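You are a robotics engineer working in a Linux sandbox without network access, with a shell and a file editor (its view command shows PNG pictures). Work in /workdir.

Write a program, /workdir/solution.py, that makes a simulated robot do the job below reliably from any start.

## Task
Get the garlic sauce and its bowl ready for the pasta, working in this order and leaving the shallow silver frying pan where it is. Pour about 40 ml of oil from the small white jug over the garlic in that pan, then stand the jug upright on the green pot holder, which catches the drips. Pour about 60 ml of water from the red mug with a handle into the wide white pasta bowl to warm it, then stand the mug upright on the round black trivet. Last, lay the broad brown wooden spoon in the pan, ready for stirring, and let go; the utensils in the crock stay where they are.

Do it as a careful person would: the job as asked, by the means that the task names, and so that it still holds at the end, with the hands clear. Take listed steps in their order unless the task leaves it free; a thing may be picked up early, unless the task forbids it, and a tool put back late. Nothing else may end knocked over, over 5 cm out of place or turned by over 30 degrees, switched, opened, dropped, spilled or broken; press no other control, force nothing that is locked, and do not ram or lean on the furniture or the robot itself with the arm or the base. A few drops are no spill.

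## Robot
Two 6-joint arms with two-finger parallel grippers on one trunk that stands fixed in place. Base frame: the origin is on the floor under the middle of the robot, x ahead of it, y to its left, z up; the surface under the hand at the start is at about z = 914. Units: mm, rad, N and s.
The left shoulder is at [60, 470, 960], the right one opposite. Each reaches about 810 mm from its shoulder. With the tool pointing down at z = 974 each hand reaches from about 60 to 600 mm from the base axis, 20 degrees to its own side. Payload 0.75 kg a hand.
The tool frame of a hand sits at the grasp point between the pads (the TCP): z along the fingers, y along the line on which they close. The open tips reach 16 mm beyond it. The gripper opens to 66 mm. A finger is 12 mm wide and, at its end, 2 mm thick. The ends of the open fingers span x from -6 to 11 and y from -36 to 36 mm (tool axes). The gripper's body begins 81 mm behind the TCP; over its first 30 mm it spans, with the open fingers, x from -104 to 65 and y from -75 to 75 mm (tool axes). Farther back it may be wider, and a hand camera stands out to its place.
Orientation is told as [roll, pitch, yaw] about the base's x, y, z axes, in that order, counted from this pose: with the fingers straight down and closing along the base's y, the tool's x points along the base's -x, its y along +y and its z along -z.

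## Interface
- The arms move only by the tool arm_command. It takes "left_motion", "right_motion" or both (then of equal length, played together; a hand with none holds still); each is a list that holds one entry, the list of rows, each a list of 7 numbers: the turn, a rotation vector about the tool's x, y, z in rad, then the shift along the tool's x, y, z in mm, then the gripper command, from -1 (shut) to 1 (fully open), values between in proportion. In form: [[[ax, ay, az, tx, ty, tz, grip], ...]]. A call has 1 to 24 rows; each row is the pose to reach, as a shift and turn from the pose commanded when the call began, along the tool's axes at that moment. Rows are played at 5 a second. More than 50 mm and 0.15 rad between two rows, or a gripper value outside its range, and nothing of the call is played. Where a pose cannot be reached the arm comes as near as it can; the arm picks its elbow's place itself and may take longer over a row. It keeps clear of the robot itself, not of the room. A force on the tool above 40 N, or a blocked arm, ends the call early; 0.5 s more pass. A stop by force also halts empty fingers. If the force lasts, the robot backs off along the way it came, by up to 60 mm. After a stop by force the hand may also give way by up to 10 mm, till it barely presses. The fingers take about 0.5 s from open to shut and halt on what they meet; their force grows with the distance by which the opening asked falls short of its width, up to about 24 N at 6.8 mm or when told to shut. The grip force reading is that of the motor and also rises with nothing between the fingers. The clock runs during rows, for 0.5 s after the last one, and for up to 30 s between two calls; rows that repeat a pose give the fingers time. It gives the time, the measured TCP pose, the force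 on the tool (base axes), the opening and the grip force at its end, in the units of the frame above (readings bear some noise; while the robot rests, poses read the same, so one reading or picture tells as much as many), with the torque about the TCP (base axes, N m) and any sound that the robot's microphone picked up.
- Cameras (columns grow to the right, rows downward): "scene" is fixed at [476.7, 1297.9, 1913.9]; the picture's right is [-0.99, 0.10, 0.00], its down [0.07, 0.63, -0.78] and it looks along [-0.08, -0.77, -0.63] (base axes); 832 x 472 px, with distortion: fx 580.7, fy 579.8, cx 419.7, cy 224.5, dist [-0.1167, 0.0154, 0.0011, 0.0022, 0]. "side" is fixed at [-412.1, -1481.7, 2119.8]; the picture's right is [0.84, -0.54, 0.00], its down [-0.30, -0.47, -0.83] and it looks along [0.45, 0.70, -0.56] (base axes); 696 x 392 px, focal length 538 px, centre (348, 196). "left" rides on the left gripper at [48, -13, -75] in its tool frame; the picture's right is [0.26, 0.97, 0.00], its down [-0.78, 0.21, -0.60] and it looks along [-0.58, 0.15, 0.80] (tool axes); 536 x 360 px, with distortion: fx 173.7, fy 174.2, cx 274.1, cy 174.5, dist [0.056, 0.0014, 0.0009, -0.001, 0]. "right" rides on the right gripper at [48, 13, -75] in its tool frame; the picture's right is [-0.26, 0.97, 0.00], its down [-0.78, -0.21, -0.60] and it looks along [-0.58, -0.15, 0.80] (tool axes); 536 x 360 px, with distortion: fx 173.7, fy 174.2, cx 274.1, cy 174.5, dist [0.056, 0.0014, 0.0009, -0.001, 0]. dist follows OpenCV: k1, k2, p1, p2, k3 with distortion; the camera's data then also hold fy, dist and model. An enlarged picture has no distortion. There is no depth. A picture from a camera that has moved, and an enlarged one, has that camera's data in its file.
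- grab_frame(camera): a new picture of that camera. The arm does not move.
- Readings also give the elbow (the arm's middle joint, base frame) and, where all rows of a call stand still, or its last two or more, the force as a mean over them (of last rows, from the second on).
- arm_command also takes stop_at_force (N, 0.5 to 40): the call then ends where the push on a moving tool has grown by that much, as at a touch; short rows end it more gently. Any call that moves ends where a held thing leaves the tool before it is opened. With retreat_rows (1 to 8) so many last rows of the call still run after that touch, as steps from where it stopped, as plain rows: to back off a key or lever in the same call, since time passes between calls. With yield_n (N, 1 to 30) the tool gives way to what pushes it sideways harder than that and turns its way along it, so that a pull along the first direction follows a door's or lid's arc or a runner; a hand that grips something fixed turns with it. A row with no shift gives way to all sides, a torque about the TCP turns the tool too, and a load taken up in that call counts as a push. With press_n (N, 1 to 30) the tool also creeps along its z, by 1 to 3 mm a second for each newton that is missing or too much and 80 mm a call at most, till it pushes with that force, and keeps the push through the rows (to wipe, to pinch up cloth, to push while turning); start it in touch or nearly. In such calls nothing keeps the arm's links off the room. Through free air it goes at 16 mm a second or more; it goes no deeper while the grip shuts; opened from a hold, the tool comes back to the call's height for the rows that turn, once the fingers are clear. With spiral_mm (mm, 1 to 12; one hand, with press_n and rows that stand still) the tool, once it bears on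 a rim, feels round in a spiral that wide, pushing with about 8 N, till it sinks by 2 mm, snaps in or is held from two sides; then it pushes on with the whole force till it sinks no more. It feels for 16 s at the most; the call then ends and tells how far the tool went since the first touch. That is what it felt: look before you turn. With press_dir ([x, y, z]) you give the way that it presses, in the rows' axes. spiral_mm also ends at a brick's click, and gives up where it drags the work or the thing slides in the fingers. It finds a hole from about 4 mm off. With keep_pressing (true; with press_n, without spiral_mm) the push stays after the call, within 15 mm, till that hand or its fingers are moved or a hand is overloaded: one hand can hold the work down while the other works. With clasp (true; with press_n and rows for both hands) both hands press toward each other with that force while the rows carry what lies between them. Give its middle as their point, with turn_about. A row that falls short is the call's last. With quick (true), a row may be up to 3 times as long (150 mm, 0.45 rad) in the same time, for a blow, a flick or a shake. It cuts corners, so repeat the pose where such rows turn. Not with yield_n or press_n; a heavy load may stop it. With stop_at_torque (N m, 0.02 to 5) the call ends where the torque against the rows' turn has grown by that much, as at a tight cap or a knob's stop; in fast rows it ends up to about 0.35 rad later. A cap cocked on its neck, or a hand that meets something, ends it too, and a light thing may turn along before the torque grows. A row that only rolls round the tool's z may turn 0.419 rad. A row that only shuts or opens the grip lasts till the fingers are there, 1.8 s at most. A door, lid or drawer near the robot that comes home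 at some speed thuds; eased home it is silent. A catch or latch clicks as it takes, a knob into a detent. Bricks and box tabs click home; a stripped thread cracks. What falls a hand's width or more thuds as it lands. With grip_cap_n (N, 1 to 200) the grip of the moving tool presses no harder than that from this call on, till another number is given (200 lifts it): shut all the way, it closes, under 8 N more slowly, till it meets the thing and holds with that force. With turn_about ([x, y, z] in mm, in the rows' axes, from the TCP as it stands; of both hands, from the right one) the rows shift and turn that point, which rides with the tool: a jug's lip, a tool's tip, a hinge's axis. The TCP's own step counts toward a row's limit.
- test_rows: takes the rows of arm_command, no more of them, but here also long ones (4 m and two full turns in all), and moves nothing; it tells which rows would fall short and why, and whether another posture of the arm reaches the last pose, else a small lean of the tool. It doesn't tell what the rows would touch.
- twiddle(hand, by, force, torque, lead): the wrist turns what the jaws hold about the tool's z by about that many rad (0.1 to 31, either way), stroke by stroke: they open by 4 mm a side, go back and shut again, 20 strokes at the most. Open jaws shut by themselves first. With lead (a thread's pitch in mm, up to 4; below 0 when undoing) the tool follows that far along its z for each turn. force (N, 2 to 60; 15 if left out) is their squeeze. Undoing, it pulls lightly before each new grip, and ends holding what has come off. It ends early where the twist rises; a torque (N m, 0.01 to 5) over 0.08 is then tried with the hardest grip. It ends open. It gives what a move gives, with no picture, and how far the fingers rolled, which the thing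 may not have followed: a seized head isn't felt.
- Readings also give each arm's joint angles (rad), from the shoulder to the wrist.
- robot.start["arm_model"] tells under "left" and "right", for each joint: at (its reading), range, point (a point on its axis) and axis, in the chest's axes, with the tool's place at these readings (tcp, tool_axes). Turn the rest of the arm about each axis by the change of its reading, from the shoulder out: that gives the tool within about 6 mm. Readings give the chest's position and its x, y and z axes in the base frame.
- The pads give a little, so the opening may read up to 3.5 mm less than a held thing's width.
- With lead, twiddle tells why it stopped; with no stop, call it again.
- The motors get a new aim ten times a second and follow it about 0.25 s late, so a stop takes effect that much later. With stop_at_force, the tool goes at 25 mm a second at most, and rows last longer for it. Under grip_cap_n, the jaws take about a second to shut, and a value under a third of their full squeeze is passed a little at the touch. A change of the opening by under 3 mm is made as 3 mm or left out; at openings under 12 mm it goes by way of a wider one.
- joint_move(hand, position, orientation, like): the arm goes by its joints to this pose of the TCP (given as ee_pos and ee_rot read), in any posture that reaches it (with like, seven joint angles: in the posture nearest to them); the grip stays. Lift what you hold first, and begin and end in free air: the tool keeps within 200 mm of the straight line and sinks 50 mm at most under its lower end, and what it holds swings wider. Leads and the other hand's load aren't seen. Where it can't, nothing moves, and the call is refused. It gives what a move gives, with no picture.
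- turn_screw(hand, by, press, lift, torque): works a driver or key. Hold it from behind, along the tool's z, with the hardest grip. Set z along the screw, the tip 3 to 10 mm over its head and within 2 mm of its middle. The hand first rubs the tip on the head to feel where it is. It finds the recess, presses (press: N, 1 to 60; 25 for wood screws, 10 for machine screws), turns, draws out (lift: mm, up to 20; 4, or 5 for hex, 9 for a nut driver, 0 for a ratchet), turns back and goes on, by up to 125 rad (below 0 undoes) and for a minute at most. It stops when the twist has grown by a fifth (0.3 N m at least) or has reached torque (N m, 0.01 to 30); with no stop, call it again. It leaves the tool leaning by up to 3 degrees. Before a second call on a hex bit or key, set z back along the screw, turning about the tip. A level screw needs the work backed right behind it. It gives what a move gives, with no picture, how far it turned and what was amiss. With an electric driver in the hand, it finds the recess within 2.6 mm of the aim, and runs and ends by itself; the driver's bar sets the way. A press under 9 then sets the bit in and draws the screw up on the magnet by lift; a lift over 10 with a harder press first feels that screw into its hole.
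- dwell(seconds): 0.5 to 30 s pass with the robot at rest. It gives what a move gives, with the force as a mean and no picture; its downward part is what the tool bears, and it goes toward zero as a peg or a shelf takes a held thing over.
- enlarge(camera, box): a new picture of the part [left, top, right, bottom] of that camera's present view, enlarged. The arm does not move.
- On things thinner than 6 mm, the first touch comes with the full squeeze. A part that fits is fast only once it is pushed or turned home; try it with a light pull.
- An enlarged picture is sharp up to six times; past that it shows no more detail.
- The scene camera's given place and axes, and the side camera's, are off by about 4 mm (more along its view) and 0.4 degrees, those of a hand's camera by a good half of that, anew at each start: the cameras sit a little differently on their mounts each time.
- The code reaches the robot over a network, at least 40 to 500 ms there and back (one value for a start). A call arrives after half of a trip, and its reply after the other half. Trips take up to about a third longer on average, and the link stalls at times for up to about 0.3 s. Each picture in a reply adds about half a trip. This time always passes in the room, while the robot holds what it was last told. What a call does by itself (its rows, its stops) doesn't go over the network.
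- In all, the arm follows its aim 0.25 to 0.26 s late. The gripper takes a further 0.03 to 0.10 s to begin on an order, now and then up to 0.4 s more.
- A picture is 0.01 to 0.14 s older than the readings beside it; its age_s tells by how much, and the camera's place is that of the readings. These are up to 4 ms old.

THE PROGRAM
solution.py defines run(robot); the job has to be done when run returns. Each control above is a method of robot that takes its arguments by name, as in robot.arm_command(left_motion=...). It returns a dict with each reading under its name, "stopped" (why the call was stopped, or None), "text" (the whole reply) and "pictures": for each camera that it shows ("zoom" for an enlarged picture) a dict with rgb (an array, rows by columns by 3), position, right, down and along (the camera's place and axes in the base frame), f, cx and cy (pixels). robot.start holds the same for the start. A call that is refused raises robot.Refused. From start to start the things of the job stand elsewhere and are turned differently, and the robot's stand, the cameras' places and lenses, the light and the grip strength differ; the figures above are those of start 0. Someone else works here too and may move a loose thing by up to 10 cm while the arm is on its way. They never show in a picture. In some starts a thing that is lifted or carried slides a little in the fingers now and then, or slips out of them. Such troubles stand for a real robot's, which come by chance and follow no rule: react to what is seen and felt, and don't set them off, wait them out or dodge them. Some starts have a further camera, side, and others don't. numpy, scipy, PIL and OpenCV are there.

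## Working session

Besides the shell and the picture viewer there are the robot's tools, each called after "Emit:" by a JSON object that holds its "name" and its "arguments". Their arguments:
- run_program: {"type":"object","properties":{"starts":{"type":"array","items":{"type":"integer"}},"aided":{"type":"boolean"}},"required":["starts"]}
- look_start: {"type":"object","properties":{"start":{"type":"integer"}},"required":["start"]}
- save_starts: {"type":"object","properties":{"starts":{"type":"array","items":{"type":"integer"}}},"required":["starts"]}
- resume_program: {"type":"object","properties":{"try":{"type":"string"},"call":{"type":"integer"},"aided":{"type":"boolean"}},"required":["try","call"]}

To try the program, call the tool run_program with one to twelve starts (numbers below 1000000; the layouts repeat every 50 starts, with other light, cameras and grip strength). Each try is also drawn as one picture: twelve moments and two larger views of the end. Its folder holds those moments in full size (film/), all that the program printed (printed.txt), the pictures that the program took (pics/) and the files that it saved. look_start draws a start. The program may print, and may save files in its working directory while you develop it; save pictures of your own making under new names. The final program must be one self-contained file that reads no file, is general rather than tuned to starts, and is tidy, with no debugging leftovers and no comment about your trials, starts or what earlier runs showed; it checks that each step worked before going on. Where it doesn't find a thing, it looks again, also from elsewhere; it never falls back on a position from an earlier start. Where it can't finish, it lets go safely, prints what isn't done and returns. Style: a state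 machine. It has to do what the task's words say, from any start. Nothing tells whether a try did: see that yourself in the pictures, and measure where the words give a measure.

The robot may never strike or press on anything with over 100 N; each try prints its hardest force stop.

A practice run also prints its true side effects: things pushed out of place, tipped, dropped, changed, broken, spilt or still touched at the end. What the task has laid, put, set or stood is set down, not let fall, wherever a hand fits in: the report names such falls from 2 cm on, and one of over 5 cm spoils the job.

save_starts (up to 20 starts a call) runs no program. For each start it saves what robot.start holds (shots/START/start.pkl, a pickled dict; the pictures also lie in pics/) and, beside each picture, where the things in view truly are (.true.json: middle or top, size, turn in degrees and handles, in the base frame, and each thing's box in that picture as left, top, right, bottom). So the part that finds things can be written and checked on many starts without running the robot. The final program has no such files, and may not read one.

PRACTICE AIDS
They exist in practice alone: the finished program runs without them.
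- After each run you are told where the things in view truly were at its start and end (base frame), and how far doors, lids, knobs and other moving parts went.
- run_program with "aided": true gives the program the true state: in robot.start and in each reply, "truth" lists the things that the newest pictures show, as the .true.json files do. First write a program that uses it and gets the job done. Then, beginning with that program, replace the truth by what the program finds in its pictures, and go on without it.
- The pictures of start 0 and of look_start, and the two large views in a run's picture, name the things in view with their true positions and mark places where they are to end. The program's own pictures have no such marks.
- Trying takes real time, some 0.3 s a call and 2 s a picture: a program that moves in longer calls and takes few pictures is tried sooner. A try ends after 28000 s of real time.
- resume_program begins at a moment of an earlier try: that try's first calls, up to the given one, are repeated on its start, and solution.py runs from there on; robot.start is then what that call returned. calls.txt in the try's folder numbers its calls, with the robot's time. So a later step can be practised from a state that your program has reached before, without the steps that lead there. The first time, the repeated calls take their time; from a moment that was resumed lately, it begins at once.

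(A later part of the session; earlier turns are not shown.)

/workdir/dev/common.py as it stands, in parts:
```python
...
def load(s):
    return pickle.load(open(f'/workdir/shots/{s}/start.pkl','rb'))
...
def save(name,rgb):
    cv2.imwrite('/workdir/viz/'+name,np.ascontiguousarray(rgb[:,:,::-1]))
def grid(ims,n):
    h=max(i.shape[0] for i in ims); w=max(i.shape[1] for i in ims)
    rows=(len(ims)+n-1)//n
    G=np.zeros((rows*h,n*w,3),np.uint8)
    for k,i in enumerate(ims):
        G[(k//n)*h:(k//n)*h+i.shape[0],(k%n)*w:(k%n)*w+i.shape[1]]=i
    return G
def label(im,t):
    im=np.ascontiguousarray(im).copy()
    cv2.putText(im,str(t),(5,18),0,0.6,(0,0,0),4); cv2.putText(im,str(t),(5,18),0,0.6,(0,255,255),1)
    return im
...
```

View /workdir/viz/a.png

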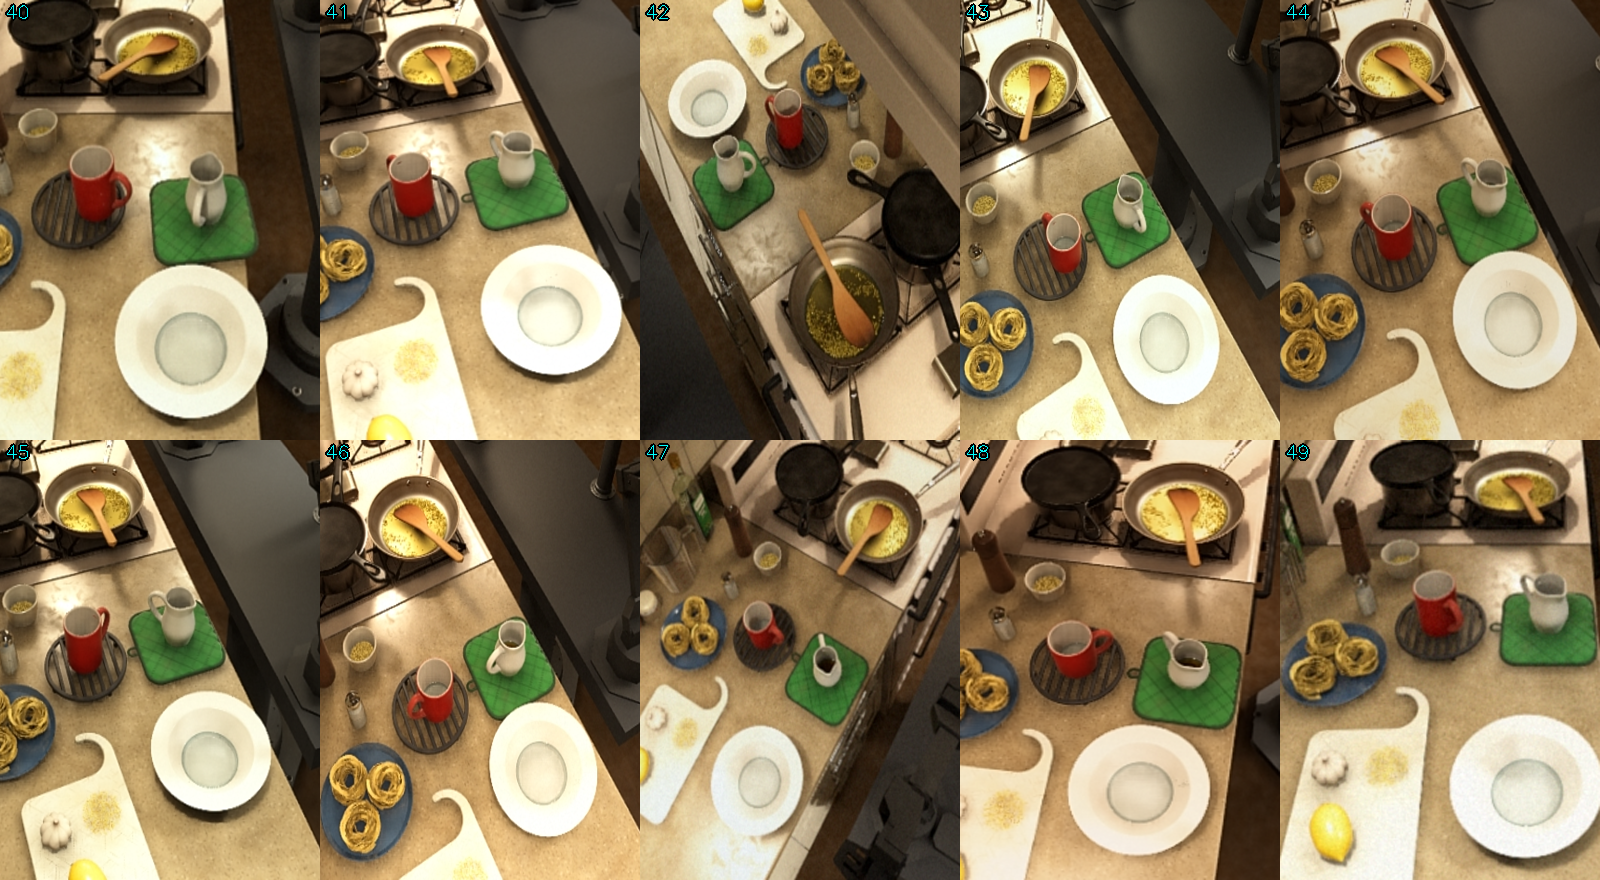

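```bash
cd /workdir/dev; export OMP_NUM_THREADS=1; python3 - <<'E'
from lib import *
d='/workdir/runs/064_start40/pics/'
fs=['352_zoom','354_left','355_zoom','356_zoom','361_scene','363_zoom','364_zoom']
fs+= [f.split('/')[-1][:-4] for f in sorted(glob.glob(d+'36[5-9]*.png'))[:1]]
save('a.png',grid([label(cv2.resize(cv2.imread(d+f+'.png')[...,::-1],(400,290)),f) for f in fs],4))
E
```

```text
(no output)
```

View /workdir/viz/a.png

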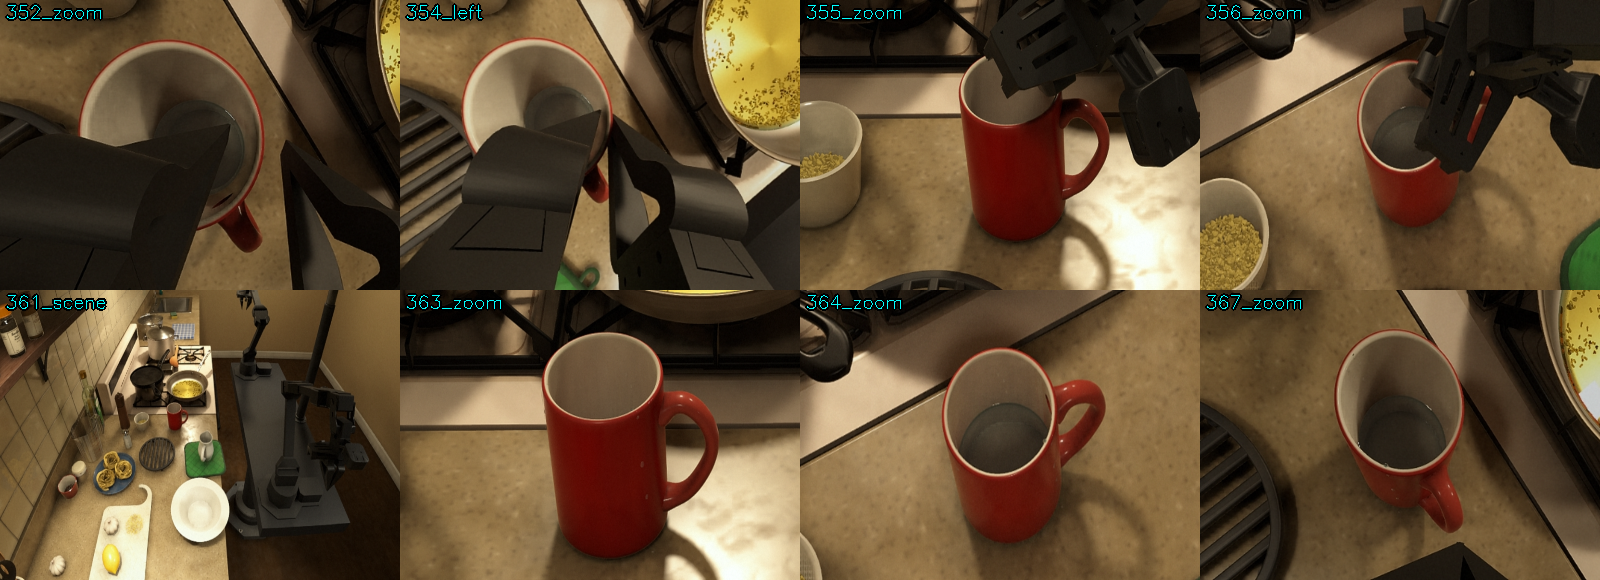

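Emit:
{"name": "run_program", "arguments": {"starts": [500,501,502,503,504,505,506,507,508,509]}}

```text
start 500: the program ran to its end; ended at 477 s after 354 calls; force stops 0; side effects: none; picture: runs/065_start500/film.png
truly, at the start (base frame, mm): milk jug middle [311.0, 117.0, 964.0], turned -176.0 degrees; frying pan middle [379.0, -242.0, 978.0], turned -118.0 degrees; pot holder middle [335.0, 278.0, 920.0], turned -86.0 degrees; mug middle [509.0, 79.0, 961.0], turned -1.0 degrees; pasta bowl middle [392.0, 549.0, 936.0], turned 175.0 degrees; trivet middle [548.0, 265.0, 923.0], turned 88.0 degrees; wooden spoon middle [538.0, -544.0, 943.0], turned -90.0 degrees; burner grate middle [422.0, -588.0, 922.0], turned -90.0 degrees; front right burner knob middle [253.0, -569.0, 838.0], turned to 0.0 degrees (shut 0.0, open 165.0); oven knob middle [253.0, -367.0, 838.0], turned to 0.0 degrees (shut 0.0, open 265.0); stock pot lid middle [649.0, -588.0, 1094.0], turned 0.0 degrees; back right burner knob middle [253.0, -669.0, 838.0], turned to 0.0 degrees (shut 0.0, open 165.0); back left burner knob middle [253.0, -65.0, 838.0], turned to 0.0 degrees (shut 0.0, open 165.0); stock pot middle [649.0, -588.0, 1003.0], turned 0.0 degrees; burner grate middle [422.0, -150.0, 922.0], turned -90.0 degrees; spoon rest middle [661.0, -398.0, 930.0], turned -1.0 degrees
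truly, at the end (base frame, mm): milk jug middle [340.0, 261.0, 975.0], turned -59.0 degrees; frying pan middle [379.0, -242.0, 978.0], turned -118.0 degrees; pot holder middle [337.0, 276.0, 920.0], turned -86.0 degrees; mug middle [568.0, 275.0, 979.0], turned 30.0 degrees; pasta bowl middle [392.0, 549.0, 936.0], turned 175.0 degrees; trivet middle [548.0, 265.0, 923.0], turned 88.0 degrees; wooden spoon middle [406.0, -85.0, 972.0], turned 105.0 degrees; back right burner knob middle [253.0, -669.0, 838.0], turned to 0.0 degrees (shut 0.0, open 165.0); front right burner knob middle [253.0, -569.0, 838.0], turned to 0.0 degrees (shut 0.0, open 165.0); burner grate middle [424.0, -588.0, 922.0], turned -91.0 degrees
truly, parts that move: front right burner knob turns from 0 (shut) to 165 (open) degrees: 0 at the start, 0 to 0 on the way, 0 at the end; oven knob turns from 0 (shut) to 265 (open) degrees: 0 at the start, 0 to 0 on the way, 0 at the end; back right burner knob turns from 0 (shut) to 165 (open) degrees: 0 at the start, 0 to 0 on the way, 0 at the end; back left burner knob turns from 0 (shut) to 165 (open) degrees: 0 at the start, 0 to 0 on the way, 0 at the end; front left burner knob turns from 0 (shut) to 165 (open) degrees: 0 at the start, 0 to 0 on the way, 0 at the end; top drawer slides from 0 (shut) to 575 (open) mm: 0 at the start, 0 to 0 on the way, 0 at the end; second drawer slides from 0 (shut) to 575 (open) mm: 0 at the start, 0 to 0 on the way, 0 at the end
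About 39 ml of oil were poured into the pan.
About 57 ml of water were poured into the bowl.

start 501: the program ran to its end; ended at 444 s after 403 calls; force stops 0; side effects: none; picture: runs/065_start501/film.png
truly, at the start (base frame, mm): milk jug middle [332.0, 148.0, 964.0], turned -6.0 degrees; frying pan middle [379.0, -192.0, 978.0], turned -118.0 degrees; pot holder middle [360.0, 330.0, 920.0], turned -90.0 degrees; mug middle [479.0, 153.0, 961.0], turned 156.0 degrees; pasta bowl middle [360.0, 678.0, 936.0], turned -31.0 degrees; trivet middle [560.0, 330.0, 923.0], turned -90.0 degrees; wooden spoon middle [538.0, -494.0, 943.0], turned -90.0 degrees; burner grate middle [422.0, -538.0, 922.0], turned -90.0 degrees; front right burner knob middle [253.0, -519.0, 838.0], turned to 0.0 degrees (shut 0.0, open 165.0); back right burner knob middle [253.0, -619.0, 838.0], turned to 0.0 degrees (shut 0.0, open 165.0); oven knob middle [253.0, -317.0, 838.0], turned to 0.0 degrees (shut 0.0, open 265.0); stock pot lid middle [649.0, -538.0, 1094.0], turned 0.0 degrees; stock pot middle [649.0, -538.0, 1003.0], turned 0.0 degrees; burner grate middle [646.0, -538.0, 922.0], turned 90.0 degrees; spoon rest middle [661.0, -348.0, 930.0], turned -1.0 degrees
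truly, at the end (base frame, mm): milk jug middle [360.0, 322.0, 975.0], turned -46.0 degrees; frying pan middle [379.0, -192.0, 978.0], turned -118.0 degrees; pot holder middle [360.0, 329.0, 920.0], turned -90.0 degrees; mug middle [539.0, 341.0, 979.0], turned 166.0 degrees; pasta bowl middle [360.0, 678.0, 936.0], turned -31.0 degrees; trivet middle [560.0, 330.0, 923.0], turned -90.0 degrees; wooden spoon middle [409.0, -31.0, 972.0], turned 105.0 degrees; back right burner knob middle [253.0, -619.0, 838.0], turned to 0.0 degrees (shut 0.0, open 165.0); front right burner knob middle [253.0, -519.0, 838.0], turned to 0.0 degrees (shut 0.0, open 165.0); burner grate middle [422.0, -538.0, 922.0], turned -90.0 degrees
truly, parts that move: front right burner knob turns from 0 (shut) to 165 (open) degrees: 0 at the start, 0 to 0 on the way, 0 at the end; back right burner knob turns from 0 (shut) to 165 (open) degrees: 0 at the start, 0 to 0 on the way, 0 at the end; oven knob turns from 0 (shut) to 265 (open) degrees: 0 at the start, 0 to 0 on the way, 0 at the end; hood light knob turns from 0 (shut) to 90 (open) degrees: 90 at the start, 90 to 90 on the way, 90 at the end; front left burner knob turns from 0 (shut) to 165 (open) degrees: 0 at the start, 0 to 0 on the way, 0 at the end; back left burner knob turns from 0 (shut) to 165 (open) degrees: 0 at the start, 0 to 0 on the way, 0 at the end
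About 39 ml of oil were poured into the pan.
About 60 ml of water were poured into the bowl.

start 502: the program ran to its end; ended at 922 s after 584 calls; force stops 0; side effects: none; picture: runs/065_start502/film.png
truly, at the start (base frame, mm): milk jug middle [548.0, 123.0, 964.0], turned 178.0 degrees; frying pan middle [579.0, -242.0, 978.0], turned -118.0 degrees; pot holder middle [560.0, 280.0, 920.0], turned -90.0 degrees; mug middle [711.0, 120.0, 961.0], turned 13.0 degrees; pasta bowl middle [559.0, 560.0, 936.0], turned -108.0 degrees; trivet middle [760.0, 280.0, 923.0], turned -90.0 degrees; wooden spoon middle [738.0, -544.0, 943.0], turned -90.0 degrees; front right burner knob middle [453.0, -569.0, 838.0], turned to 0.0 degrees (shut 0.0, open 165.0); oven knob middle [453.0, -367.0, 838.0], turned to 0.0 degrees (shut 0.0, open 265.0); back right burner knob middle [453.0, -669.0, 838.0], turned to 0.0 degrees (shut 0.0, open 165.0); burner grate middle [622.0, -588.0, 922.0], turned -90.0 degrees
truly, at the end (base frame, mm): milk jug middle [534.0, 277.0, 974.0], turned 165.0 degrees; frying pan middle [579.0, -243.0, 978.0], turned -118.0 degrees; pot holder middle [561.0, 280.0, 920.0], turned -90.0 degrees; mug middle [720.0, 296.0, 979.0], turned 136.0 degrees; pasta bowl middle [559.0, 560.0, 936.0], turned -108.0 degrees; trivet middle [760.0, 280.0, 923.0], turned -90.0 degrees; wooden spoon middle [649.0, -213.0, 971.0], turned -58.0 degrees
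truly, parts that move: front right burner knob turns from 0 (shut) to 165 (open) degrees: 0 at the start, 0 to 0 on the way, 0 at the end; oven knob turns from 0 (shut) to 265 (open) degrees: 0 at the start, 0 to 0 on the way, 0 at the end; back right burner knob turns from 0 (shut) to 165 (open) degrees: 0 at the start, 0 to 0 on the way, 0 at the end; front left burner knob turns from 0 (shut) to 165 (open) degrees: 0 at the start, 0 to 0 on the way, 0 at the end; back left burner knob turns from 0 (shut) to 165 (open) degrees: 0 at the start, 0 to 0 on the way, 0 at the end; top drawer slides from 0 (shut) to 575 (open) mm: 0 at the start, 0 to 0 on the way, 0 at the end; second drawer slides from 0 (shut) to 575 (open) mm: 0 at the start, 0 to 0 on the way, 0 at the end
About 41 ml of oil were poured into the pan.
About 62 ml of water were poured into the bowl.

start 503: the program ran to its end; ended at 468 s after 326 calls; force stops 0; side effects: none; picture: runs/065_start503/film.png
truly, at the start (base frame, mm): milk jug middle [357.0, 157.0, 964.0], turned -165.0 degrees; frying pan middle [429.0, -192.0, 978.0], turned -118.0 degrees; pot holder middle [410.0, 330.0, 920.0], turned -90.0 degrees; mug middle [535.0, 180.0, 961.0], turned -178.0 degrees; pasta bowl middle [408.0, 608.0, 936.0], turned -95.0 degrees; trivet middle [610.0, 330.0, 923.0], turned -90.0 degrees; wooden spoon middle [588.0, -494.0, 943.0], turned -90.0 degrees; burner grate middle [472.0, -538.0, 922.0], turned -90.0 degrees; front right burner knob middle [303.0, -519.0, 838.0], turned to 0.0 degrees (shut 0.0, open 165.0); back right burner knob middle [303.0, -619.0, 838.0], turned to 0.0 degrees (shut 0.0, open 165.0); oven knob middle [303.0, -317.0, 838.0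], turned to 0.0 degrees (shut 0.0, open 265.0); stock pot lid middle [699.0, -538.0, 1094.0], turned 0.0 degrees; back left burner knob middle [303.0, -15.0, 838.0], turned to 0.0 degrees (shut 0.0, open 165.0); stock pot middle [699.0, -538.0, 1003.0], turned 0.0 degrees
truly, at the end (base frame, mm): milk jug middle [408.0, 320.0, 975.0], turned -30.0 degrees; frying pan middle [429.0, -192.0, 978.0], turned -118.0 degrees; pot holder middle [410.0, 330.0, 920.0], turned -90.0 degrees; mug middle [592.0, 322.0, 979.0], turned -165.0 degrees; pasta bowl middle [408.0, 608.0, 936.0], turned -94.0 degrees; trivet middle [610.0, 330.0, 923.0], turned -90.0 degrees; wooden spoon middle [514.0, -41.0, 972.0], turned 59.0 degrees; back right burner knob middle [303.0, -619.0, 838.0], turned to 0.0 degrees (shut 0.0, open 165.0)
truly, parts that move: front right burner knob turns from 0 (shut) to 165 (open) degrees: 0 at the start, 0 to 0 on the way, 0 at the end; back right burner knob turns from 0 (shut) to 165 (open) degrees: 0 at the start, 0 to 0 on the way, 0 at the end; oven knob turns from 0 (shut) to 265 (open) degrees: 0 at the start, 0 to 0 on the way, 0 at the end; back left burner knob turns from 0 (shut) to 165 (open) degrees: 0 at the start, 0 to 0 on the way, 0 at the end; front left burner knob turns from 0 (shut) to 165 (open) degrees: 0 at the start, 0 to 0 on the way, 0 at the end; top drawer slides from 0 (shut) to 575 (open) mm: 0 at the start, 0 to 0 on the way, 0 at the end; second drawer slides from 0 (shut) to 575 (open) mm: 0 at the start, 0 to 0 on the way, 0 at the end
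About 39 ml of oil were poured into the pan.
About 60 ml of water were poured into the bowl.

start 504: the program ran to its end; ended at 351 s after 473 calls; force stops 0; side effects: milk jug tipped; spilled 35 ml or g; something was spilt; picture: runs/065_start504/film.png
truly, at the start (base frame, mm): milk jug middle [445.0, 192.0, 964.0], turned 6.0 degrees; frying pan middle [429.0, -142.0, 978.0], turned -118.0 degrees; pot holder middle [410.0, 380.0, 920.0], turned -90.0 degrees; mug middle [603.0, 233.0, 961.0], turned -4.0 degrees; pasta bowl middle [417.0, 736.0, 936.0], turned 173.0 degrees; trivet middle [610.0, 380.0, 923.0], turned -90.0 degrees; wooden spoon middle [588.0, -444.0, 943.0], turned -90.0 degrees; burner grate middle [472.0, -488.0, 922.0], turned -90.0 degrees; front right burner knob middle [303.0, -469.0, 838.0], turned to 0.0 degrees (shut 0.0, open 165.0); back right burner knob middle [303.0, -569.0, 838.0], turned to 0.0 degrees (shut 0.0, open 165.0); oven knob middle [303.0, -267.0, 838.0], turned to 0.0 degrees (shut 0.0, open 265.0); stock pot lid middle [699.0, -488.0, 1094.0], turned 0.0 degrees; back left burner knob middle [303.0, 35.0, 838.0], turned to 0.0 degrees (shut 0.0, open 165.0); stock pot middle [699.0, -488.0, 1003.0], turned 0.0 degrees
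truly, at the end (base frame, mm): milk jug middle [492.0, 284.0, 944.0], turned -14.0 degrees; frying pan middle [429.0, -142.0, 978.0], turned -118.0 degrees; pot holder middle [403.0, 387.0, 920.0], turned -86.0 degrees; mug middle [603.0, 233.0, 961.0], turned -4.0 degrees; pasta bowl middle [417.0, 736.0, 936.0], turned 173.0 degrees; trivet middle [610.0, 380.0, 923.0], turned -90.0 degrees; wooden spoon middle [588.0, -444.0, 943.0], turned -90.0 degrees; back right burner knob middle [303.0, -569.0, 838.0], turned to 0.0 degrees (shut 0.0, open 165.0)
truly, parts that move: front right burner knob turns from 0 (shut) to 165 (open) degrees: 0 at the start, 0 to 0 on the way, 0 at the end; back right burner knob turns from 0 (shut) to 165 (open) degrees: 0 at the start, 0 to 0 on the way, 0 at the end; oven knob turns from 0 (shut) to 265 (open) degrees: 0 at the start, 0 to 0 on the way, 0 at the end; back left burner knob turns from 0 (shut) to 165 (open) degrees: 0 at the start, 0 to 0 on the way, 0 at the end; front left burner knob turns from 0 (shut) to 165 (open) degrees: 0 at the start, 0 to 0 on the way, 0 at the end; top drawer slides from 0 (shut) to 575 (open) mm: 0 at the start, 0 to 0 on the way, 0 at the end
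CARRY: the left arm stopped in row 6 (left hand): the held thing left the tool; the commanded pose is now the measured one
SURVEY: the jug was not found
SURVEY: the jug was not found
SURVEY: the jug was not found
Not done: about 43 ml of oil are missing in the pan.
Not done: the jug is not known to rest on the pot holder.
Not done: about 62 ml of water are missing in the bowl.
Not done: the mug is not known to rest on the trivet.
Not done: the spoon is not known to rest on the pan.

start 505: the program ran to its end; ended at 405 s after 329 calls; force stops 0; side effects: none; picture: runs/065_start505/film.png
truly, at the start (base frame, mm): milk jug middle [404.0, 170.0, 964.0], turned 160.0 degrees; frying pan middle [429.0, -192.0, 978.0], turned -118.0 degrees; pot holder middle [410.0, 330.0, 920.0], turned -90.0 degrees; mug middle [530.0, 152.0, 961.0], turned -90.0 degrees; pasta bowl middle [416.0, 565.0, 936.0], turned 1.0 degrees; trivet middle [610.0, 330.0, 923.0], turned -90.0 degrees; wooden spoon middle [588.0, -494.0, 943.0], turned -90.0 degrees; burner grate middle [472.0, -538.0, 922.0], turned -90.0 degrees; front right burner knob middle [303.0, -519.0, 838.0], turned to 0.0 degrees (shut 0.0, open 165.0); back right burner knob middle [303.0, -619.0, 838.0], turned to 0.0 degrees (shut 0.0, open 165.0); oven knob middle [303.0, -317.0, 838.0], turned to 0.0 degrees (shut 0.0, open 265.0); back left burner knob middle [303.0, -15.0, 838.0], turned to 0.0 degrees (shut 0.0, open 165.0); stock pot lid middle [699.0, -538.0, 1094.0], turned 0.0 degrees; burner grate middle [472.0, -100.0, 922.0], turned -90.0 degrees; stock pot middle [699.0, -538.0, 1003.0], turned 0.0 degrees
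truly, at the end (base frame, mm): milk jug middle [405.0, 315.0, 975.0], turned -45.0 degrees; frying pan middle [429.0, -192.0, 978.0], turned -118.0 degrees; pot holder middle [410.0, 329.0, 920.0], turned -90.0 degrees; mug middle [622.0, 326.0, 979.0], turned -16.0 degrees; pasta bowl middle [416.0, 565.0, 936.0], turned 1.0 degrees; trivet middle [610.0, 330.0, 923.0], turned -90.0 degrees; wooden spoon middle [466.0, -30.0, 972.0], turned 90.0 degrees; back right burner knob middle [303.0, -619.0, 838.0], turned to 0.0 degrees (shut 0.0, open 165.0)
truly, parts that move: front right burner knob turns from 0 (shut) to 165 (open) degrees: 0 at the start, 0 to 0 on the way, 0 at the end; back right burner knob turns from 0 (shut) to 165 (open) degrees: 0 at the start, 0 to 0 on the way, 0 at the end; oven knob turns from 0 (shut) to 265 (open) degrees: 0 at the start, 0 to 0 on the way, 0 at the end; back left burner knob turns from 0 (shut) to 165 (open) degrees: 0 at the start, 0 to 0 on the way, 0 at the end; front left burner knob turns from 0 (shut) to 165 (open) degrees: 0 at the start, 0 to 0 on the way, 0 at the end; top drawer slides from 0 (shut) to 575 (open) mm: 0 at the start, 0 to 0 on the way, 0 at the end; second drawer slides from 0 (shut) to 575 (open) mm: 0 at the start, 0 to 0 on the way, 0 at the end
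About 40 ml of oil were poured into the pan.
About 58 ml of water were poured into the bowl.

start 506: the program ran to its end; ended at 583 s after 405 calls; force stops 0; side effects: none; picture: runs/065_start506/film.png
truly, at the start (base frame, mm): milk jug middle [346.0, 163.0, 964.0], turned 169.0 degrees; frying pan middle [429.0, -192.0, 978.0], turned -118.0 degrees; pot holder middle [410.0, 330.0, 920.0], turned -90.0 degrees; mug middle [514.0, 158.0, 961.0], turned 92.0 degrees; pasta bowl middle [396.0, 633.0, 936.0], turned 93.0 degrees; trivet middle [610.0, 330.0, 923.0], turned -90.0 degrees; wooden spoon middle [588.0, -494.0, 943.0], turned -90.0 degrees; burner grate middle [472.0, -538.0, 922.0], turned -90.0 degrees; front right burner knob middle [303.0, -519.0, 838.0], turned to 0.0 degrees (shut 0.0, open 165.0); back right burner knob middle [303.0, -619.0, 838.0], turned to 0.0 degrees (shut 0.0, open 165.0); oven knob middle [303.0, -317.0, 838.0], turned to 0.0 degrees (shut 0.0, open 265.0); back left burner knob middle [303.0, -15.0, 838.0], turned to 0.0 degrees (shut 0.0, open 165.0); stock pot lid middle [699.0, -538.0, 1094.0], turned 0.0 degrees; burner grate middle [472.0, -100.0, 922.0], turned -90.0 degrees; stock pot middle [699.0, -538.0, 1003.0], turned 0.0 degrees
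truly, at the end (base frame, mm): milk jug middle [425.0, 329.0, 975.0], turned -15.0 degrees; frying pan middle [429.0, -192.0, 978.0], turned -118.0 degrees; pot holder middle [411.0, 329.0, 920.0], turned -90.0 degrees; mug middle [616.0, 353.0, 979.0], turned 107.0 degrees; pasta bowl middle [396.0, 633.0, 936.0], turned 93.0 degrees; trivet middle [610.0, 330.0, 923.0], turned -90.0 degrees; wooden spoon middle [472.0, -34.0, 972.0], turned 90.0 degrees; back right burner knob middle [303.0, -619.0, 838.0], turned to 0.0 degrees (shut 0.0, open 165.0); front right burner knob middle [303.0, -519.0, 838.0], turned to 0.0 degrees (shut 0.0, open 165.0)
truly, parts that move: front right burner knob turns from 0 (shut) to 165 (open) degrees: 0 at the start, 0 to 0 on the way, 0 at the end; back right burner knob turns from 0 (shut) to 165 (open) degrees: 0 at the start, 0 to 0 on the way, 0 at the end; oven knob turns from 0 (shut) to 265 (open) degrees: 0 at the start, 0 to 0 on the way, 0 at the end; back left burner knob turns from 0 (shut) to 165 (open) degrees: 0 at the start, 0 to 0 on the way, 0 at the end; hood light knob turns from 0 (shut) to 90 (open) degrees: 90 at the start, 90 to 90 on the way, 90 at the end; front left burner knob turns from 0 (shut) to 165 (open) degrees: 0 at the start, 0 to 0 on the way, 0 at the end; top drawer slides from 0 (shut) to 575 (open) mm: 0 at the start, 0 to 0 on the way, 0 at the end; second drawer slides from 0 (shut) to 575 (open) mm: 0 at the start, 0 to 0 on the way, 0 at the end
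About 37 ml of oil were poured into the pan.
About 59 ml of water were poured into the bowl.

start 507: the program ran to its end; ended at 361 s after 326 calls; force stops 0; side effects: none; picture: runs/065_start507/film.png
truly, at the start (base frame, mm): milk jug middle [395.0, 169.0, 964.0], turned -6.0 degrees; frying pan middle [429.0, -192.0, 978.0], turned -118.0 degrees; pot holder middle [380.0, 323.0, 920.0], turned -92.0 degrees; mug middle [574.0, 176.0, 961.0], turned -169.0 degrees; pasta bowl middle [442.0, 632.0, 936.0], turned -82.0 degrees; trivet middle [610.0, 330.0, 923.0], turned -90.0 degrees; wooden spoon middle [588.0, -494.0, 943.0], turned -90.0 degrees; burner grate middle [472.0, -538.0, 922.0], turned -90.0 degrees; front right burner knob middle [303.0, -519.0, 838.0], turned to 0.0 degrees (shut 0.0, open 165.0); back right burner knob middle [303.0, -619.0, 838.0], turned to 0.0 degrees (shut 0.0, open 165.0); oven knob middle [303.0, -317.0, 838.0], turned to 0.0 degrees (shut 0.0, open 265.0); back left burner knob middle [303.0, -15.0, 838.0], turned to 0.0 degrees (shut 0.0, open 165.0); stock pot lid middle [699.0, -538.0, 1094.0], turned 0.0 degrees; burner grate middle [472.0, -100.0, 922.0], turned -90.0 degrees; stock pot middle [699.0, -538.0, 1003.0], turned 0.0 degrees
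truly, at the end (base frame, mm): milk jug middle [381.0, 316.0, 975.0], turned -60.0 degrees; frying pan middle [429.0, -192.0, 978.0], turned -118.0 degrees; pot holder middle [380.0, 323.0, 920.0], turned -92.0 degrees; mug middle [598.0, 325.0, 979.0], turned -150.0 degrees; pasta bowl middle [442.0, 632.0, 936.0], turned -82.0 degrees; trivet middle [610.0, 330.0, 923.0], turned -90.0 degrees; wooden spoon middle [468.0, -23.0, 973.0], turned 90.0 degrees
truly, parts that move: front right burner knob turns from 0 (shut) to 165 (open) degrees: 0 at the start, 0 to 0 on the way, 0 at the end; back right burner knob turns from 0 (shut) to 165 (open) degrees: 0 at the start, 0 to 0 on the way, 0 at the end; oven knob turns from 0 (shut) to 265 (open) degrees: 0 at the start, 0 to 0 on the way, 0 at the end; back left burner knob turns from 0 (shut) to 165 (open) degrees: 0 at the start, 0 to 0 on the way, 0 at the end; hood light knob turns from 0 (shut) to 90 (open) degrees: 90 at the start, 90 to 90 on the way, 90 at the end; front left burner knob turns from 0 (shut) to 165 (open) degrees: 0 at the start, 0 to 0 on the way, 0 at the end; top drawer slides from 0 (shut) to 575 (open) mm: 0 at the start, 0 to 0 on the way, 0 at the end; second drawer slides from 0 (shut) to 575 (open) mm: 0 at the start, 0 to 0 on the way, 0 at the end
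About 41 ml of oil were poured into the pan.
About 60 ml of water were poured into the bowl.

start 508: the program ran to its end; ended at 398 s after 335 calls; force stops 0; side effects: none; picture: runs/065_start508/film.png
truly, at the start (base frame, mm): milk jug middle [357.0, 199.0, 964.0], turned 0.0 degrees; frying pan middle [429.0, -142.0, 978.0], turned -118.0 degrees; pot holder middle [390.0, 384.0, 920.0], turned 88.0 degrees; mug middle [564.0, 188.0, 961.0], turned 171.0 degrees; pasta bowl middle [433.0, 637.0, 936.0], turned 12.0 degrees; trivet middle [610.0, 380.0, 923.0], turned -90.0 degrees; wooden spoon middle [588.0, -444.0, 943.0], turned -90.0 degrees; burner grate middle [472.0, -488.0, 922.0], turned -90.0 degrees; front right burner knob middle [303.0, -469.0, 838.0], turned to 0.0 degrees (shut 0.0, open 165.0); back right burner knob middle [303.0, -569.0, 838.0], turned to 0.0 degrees (shut 0.0, open 165.0); oven knob middle [303.0, -267.0, 838.0], turned to 0.0 degrees (shut 0.0, open 265.0); stock pot lid middle [699.0, -488.0, 1094.0], turned 0.0 degrees; back left burner knob middle [303.0, 35.0, 838.0], turned to 0.0 degrees (shut 0.0, open 165.0); stock pot middle [699.0, -488.0, 1003.0], turned 0.0 degrees
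truly, at the end (base frame, mm): milk jug middle [415.0, 363.0, 974.0], turned -58.0 degrees; frying pan middle [429.0, -142.0, 978.0], turned -118.0 degrees; pot holder middle [390.0, 384.0, 920.0], turned 88.0 degrees; mug middle [591.0, 379.0, 979.0], turned 165.0 degrees; pasta bowl middle [433.0, 637.0, 936.0], turned 12.0 degrees; trivet middle [610.0, 380.0, 923.0], turned -90.0 degrees; wooden spoon middle [524.0, 7.0, 973.0], turned 60.0 degrees; back right burner knob middle [303.0, -569.0, 838.0], turned to 0.0 degrees (shut 0.0, open 165.0)
truly, parts that move: front right burner knob turns from 0 (shut) to 165 (open) degrees: 0 at the start, 0 to 0 on the way, 0 at the end; back right burner knob turns from 0 (shut) to 165 (open) degrees: 0 at the start, 0 to 0 on the way, 0 at the end; oven knob turns from 0 (shut) to 265 (open) degrees: 0 at the start, 0 to 0 on the way, 0 at the end; back left burner knob turns from 0 (shut) to 165 (open) degrees: 0 at the start, 0 to 0 on the way, 0 at the end; front left burner knob turns from 0 (shut) to 165 (open) degrees: 0 at the start, 0 to 0 on the way, 0 at the end; top drawer slides from 0 (shut) to 575 (open) mm: 0 at the start, 0 to 0 on the way, 0 at the end; second drawer slides from 0 (shut) to 575 (open) mm: 0 at the start, 0 to 0 on the way, 0 at the end
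About 40 ml of oil were poured into the pan.
About 61 ml of water were poured into the bowl.

start 509: the program ran to its end; ended at 482 s after 320 calls; force stops 0; side effects: none; picture: runs/065_start509/film.png
truly, at the start (base frame, mm): milk jug middle [353.0, 206.0, 964.0], turned -21.0 degrees; frying pan middle [379.0, -142.0, 978.0], turned -118.0 degrees; pot holder middle [360.0, 380.0, 920.0], turned -90.0 degrees; mug middle [554.0, 222.0, 961.0], turned -3.0 degrees; pasta bowl middle [367.0, 651.0, 936.0], turned 163.0 degrees; trivet middle [560.0, 380.0, 923.0], turned -90.0 degrees; wooden spoon middle [538.0, -444.0, 943.0], turned -90.0 degrees; burner grate middle [422.0, -488.0, 922.0], turned -90.0 degrees; front right burner knob middle [253.0, -469.0, 838.0], turned to 0.0 degrees (shut 0.0, open 165.0); back right burner knob middle [253.0, -569.0, 838.0], turned to 0.0 degrees (shut 0.0, open 165.0); stock pot lid middle [649.0, -488.0, 1094.0], turned 0.0 degrees; oven knob middle [253.0, -267.0, 838.0], turned to 0.0 degrees (shut 0.0, open 265.0); stock pot middle [649.0, -488.0, 1003.0], turned 0.0 degrees; burner grate middle [646.0, -488.0, 922.0], turned 90.0 degrees; back left burner knob middle [253.0, 35.0, 838.0], turned to 0.0 degrees (shut 0.0, open 165.0); spoon rest middle [661.0, -298.0, 930.0], turned -1.0 degrees
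truly, at the end (base frame, mm): milk jug middle [366.0, 366.0, 975.0], turned -44.0 degrees; frying pan middle [379.0, -142.0, 978.0], turned -118.0 degrees; pot holder middle [361.0, 379.0, 920.0], turned -90.0 degrees; mug middle [583.0, 389.0, 979.0], turned 30.0 degrees; pasta bowl middle [367.0, 651.0, 936.0], turned 163.0 degrees; trivet middle [560.0, 380.0, 923.0], turned -90.0 degrees; wooden spoon middle [427.0, 10.0, 971.0], turned 90.0 degrees; back right burner knob middle [253.0, -569.0, 838.0], turned to 0.0 degrees (shut 0.0, open 165.0); front right burner knob middle [253.0, -469.0, 838.0], turned to 0.0 degrees (shut 0.0, open 165.0)
truly, parts that move: front right burner knob turns from 0 (shut) to 165 (open) degrees: 0 at the start, 0 to 0 on the way, 0 at the end; back right burner knob turns from 0 (shut) to 165 (open) degrees: 0 at the start, 0 to 0 on the way, 0 at the end; oven knob turns from 0 (shut) to 265 (open) degrees: 0 at the start, 0 to 0 on the way, 0 at the end; back left burner knob turns from 0 (shut) to 165 (open) degrees: 0 at the start, 0 to 0 on the way, 0 at the end; front left burner knob turns from 0 (shut) to 165 (open) degrees: 0 at the start, 0 to 0 on the way, 0 at the end; top drawer slides from 0 (shut) to 575 (open) mm: 0 at the start, 0 to 0 on the way, 0 at the end; second drawer slides from 0 (shut) to 575 (open) mm: 0 at the start, 0 to 0 on the way, 0 at the end
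About 39 ml of oil were poured into the pan.
About 58 ml of water were poured into the bowl.
```

View /workdir/runs/065_start504/film.png

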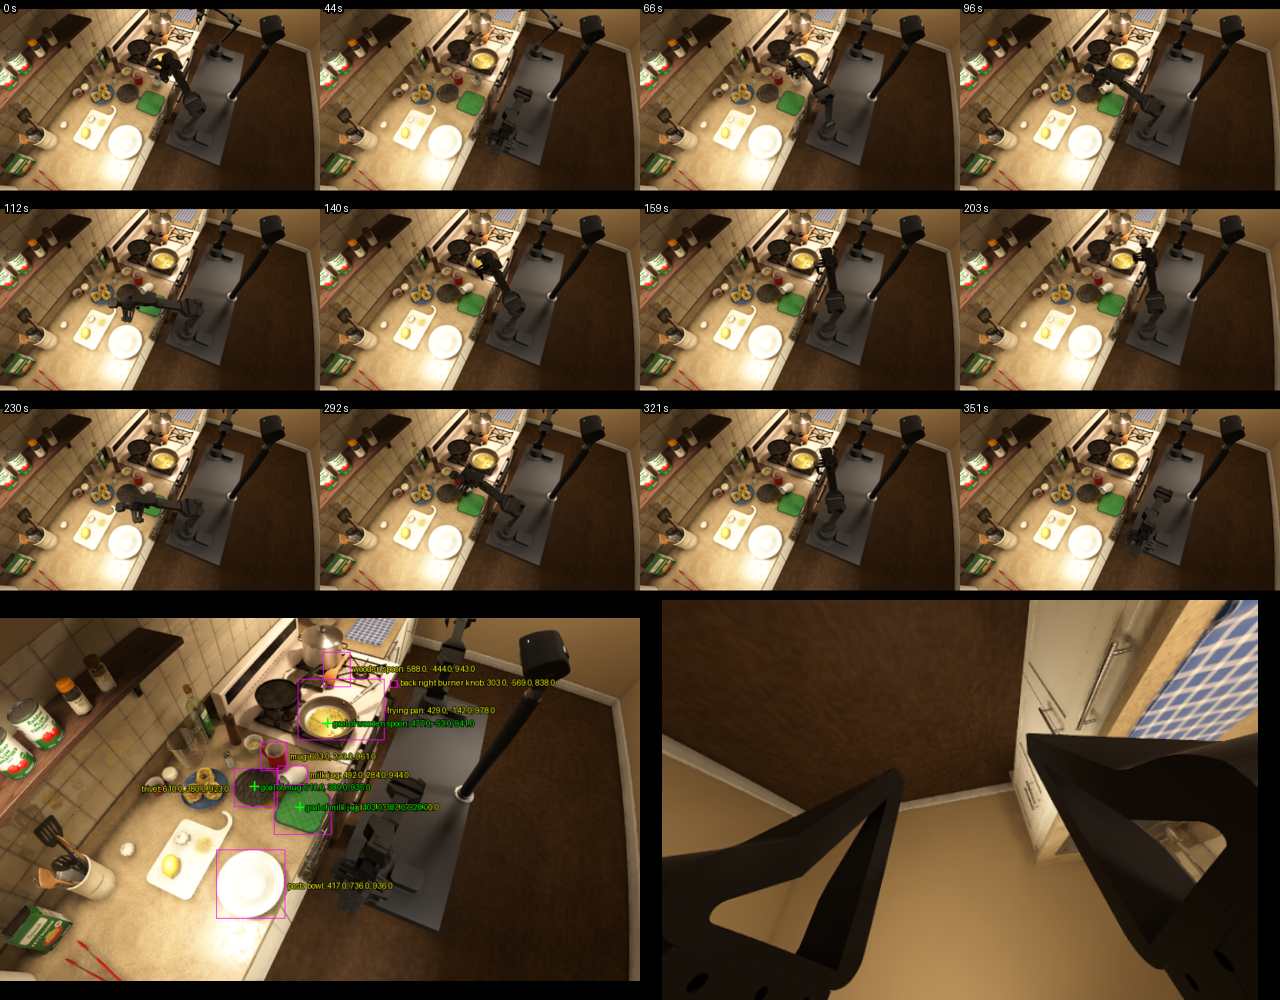

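```bash
cd /workdir; sed -n '15,62p' runs/065_start504/calls.txt | tr '\n' ';'; ls runs/065_start504/pics | grep png | head -45 | tr '\n' ' '; cat dev/t107.py
```

```text
15 25.5 s joint_move;16 27.1 s joint_move;17 27.2 s grab_frame;18 29.0 s joint_move;19 29.1 s grab_frame;20 32.0 s joint_move;21 32.1 s grab_frame;22 36.2 s joint_move;23 36.2 s grab_frame;24 41.1 s joint_move;25 41.2 s grab_frame;26 44.2 s joint_move;27 46.4 s joint_move;28 46.4 s grab_frame;29 46.8 s grab_frame;30 51.8 s enlarge;31 52.5 s enlarge;32 54.6 s enlarge;33 55.1 s enlarge;34 59.7 s joint_move;35 61.7 s joint_move;36 61.7 s enlarge;37 63.8 s arm_command;38 66.0 s arm_command;39 66.0 s enlarge;40 68.0 s arm_command;41 68.9 s arm_command;42 69.0 s enlarge;43 71.0 s arm_command;44 71.1 s grab_frame;45 71.3 s enlarge;46 71.3 s enlarge;47 74.3 s arm_command;48 74.3 s grab_frame;49 74.5 s enlarge;50 74.6 s enlarge;51 77.7 s arm_command;52 79.6 s joint_move;53 81.6 s joint_move;54 81.6 s grab_frame;55 81.7 s grab_frame;56 85.9 s enlarge;57 86.5 s enlarge;58 87.0 s enlarge;59 87.5 s enlarge;60 88.0 s enlarge;61 88.4 s enlarge;62 88.9 s enlarge;000_left.png 000_right.png 000_scene.png 000_side.png 004_left.png 007_left.png 009_left.png 012_left.png 014_left.png 021_right.png 023_right.png 025_right.png 028_right.png 030_right.png 034_scene.png 035_side.png 036_zoom.png 038_zoom.png 039_zoom.png 040_zoom.png 044_zoom.png 048_zoom.png 051_zoom.png 054_left.png 055_zoom.png 056_zoom.png 058_left.png 059_zoom.png 060_zoom.png 065_scene.png 066_side.png 067_zoom.png 068_zoom.png 069_zoom.png 071_zoom.png 072_zoom.png 073_zoom.png 074_zoom.png 075_zoom.png 076_zoom.png 077_zoom.png 082_left.png 083_scene.png 084_side.png 085_zoom.png from lib import *
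for d,i in (('063_start209',24),('062_start184',44),('062_start180',143)):
    M=pickle.load(open('/workdir/runs/'+d+'/moves.pkl','rb')); m=M[i]; r=m['read']; a=np.array(m['args']['left_motion'][0]); C=m['before']['left']
    P=C@pose(rot(a[:,:3]),a[:,3:6]); J=inverse_kinematics('left',P,np.zeros(6))[0]
    print(d,'t before',M[i-1]['read']['t'],'t stop',r['t'],r['stopped'][:20],'pos',r['left_ee_pos'],'grip',M[i-1]['read']['left_grip_force'])
    n=int(r['stopped'].split()[3])
    for k in range(max(n-5,0),min(n+1,len(a))): print('  ',k+1,P[k,:3,3].round(),np.degrees(J[k]).round(1))
    print('  read',np.degrees(np.delete(r['left_joint angles'],2)).round(1))
    print([l.strip() for l in open('/workdir/runs/'+d+'/calls.txt') if M[i-2]['read']['t']-.1<=float(l.split()[1])<=r['t']+.1])
```

```bash
cd /workdir/dev; export OMP_NUM_THREADS=1; python3 - <<'E'
from lib import *
d='/workdir/runs/065_start504/pics/'
fs=['051_zoom','054_left','055_zoom','056_zoom','058_left','059_zoom','060_zoom','065_scene']
save('a.png',grid([label(cv2.resize(cv2.imread(d+f+'.png')[...,::-1],(400,290)),f) for f in fs],4))
E
```

```text
(no output)
```

View /workdir/viz/a.png

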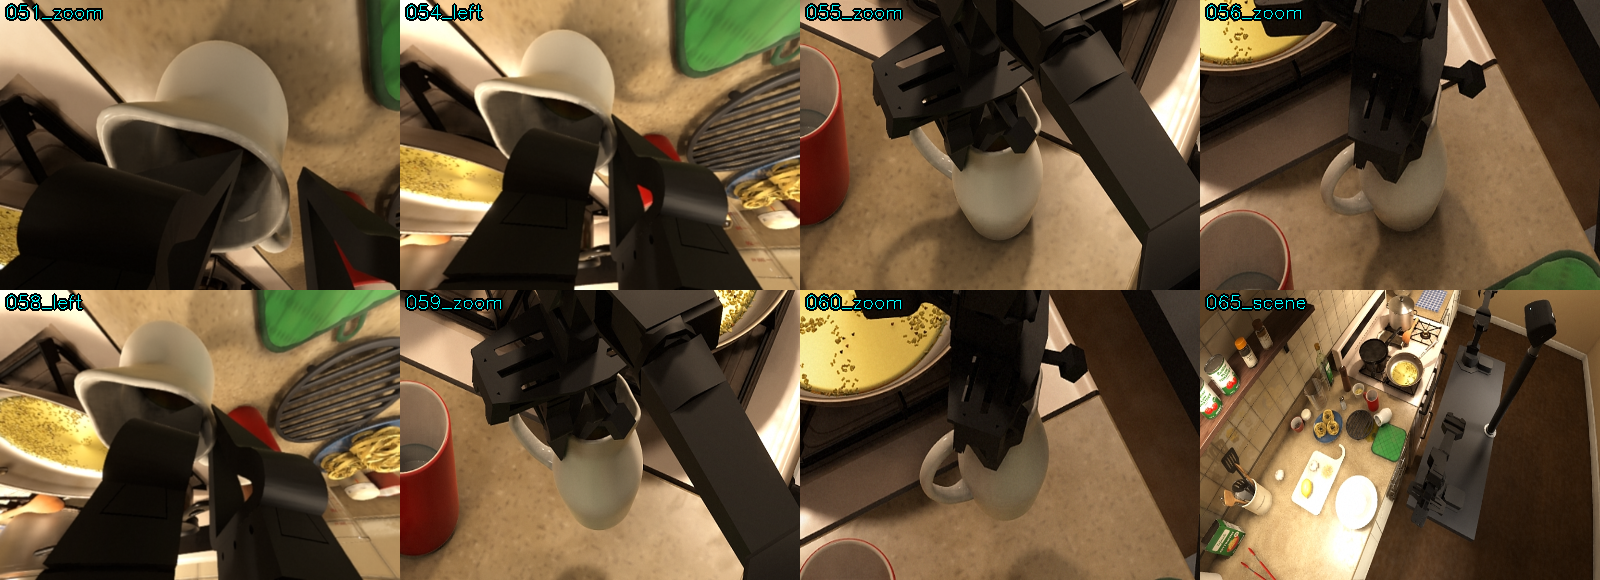

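```bash
cd /workdir/dev; export OMP_NUM_THREADS=1; python3 - <<'E'
from lib import *
import os
ev={'045_start16':'lift','053_start101':'lift','057_start127':'lift','060_start138':'lift','062_start184':'lift+OUT','042_start18':'liftout','042_start16':'gaugeOUT','053_start110':'gauge','062_start180':'OUT','063_start209':'OUT'}
R=[]
for d in sorted(glob.glob('/workdir/runs/04[2-9]*')+glob.glob('/workdir/runs/0[56]*')):
    if not os.path.exists(d+'/moves.pkl'): continue
    try: M=pickle.load(open(d+'/moves.pkl','rb'))
    except Exception: continue
    g=[m['read']['left_grip_force'] for m in M if 'read' in m and 2.5<m['read']['left_finger_gap']<9]
    if g: R.append((np.median(g),d[14:],ev.get(d[14:],'')))
R.sort(); print(len(R),np.percentile([r[0] for r in R],[0,10,25,50,75,90,100]))
print([(round(r[0],1),r[1],r[2]) for r in R if r[2]])
E
```

```text
80 [20.   23.   28.   32.95 33.   33.   33.1 ]
[(np.float64(21.0), '053_start110', 'gauge'), (np.float64(22.0), '045_start16', 'lift'), (np.float64(31.0), '062_start184', 'lift+OUT'), (np.float64(33.0), '042_start18', 'liftout'), (np.float64(33.0), '053_start101', 'lift'), (np.float64(33.0), '062_start180', 'OUT'), (np.float64(33.0), '063_start209', 'OUT')]
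```

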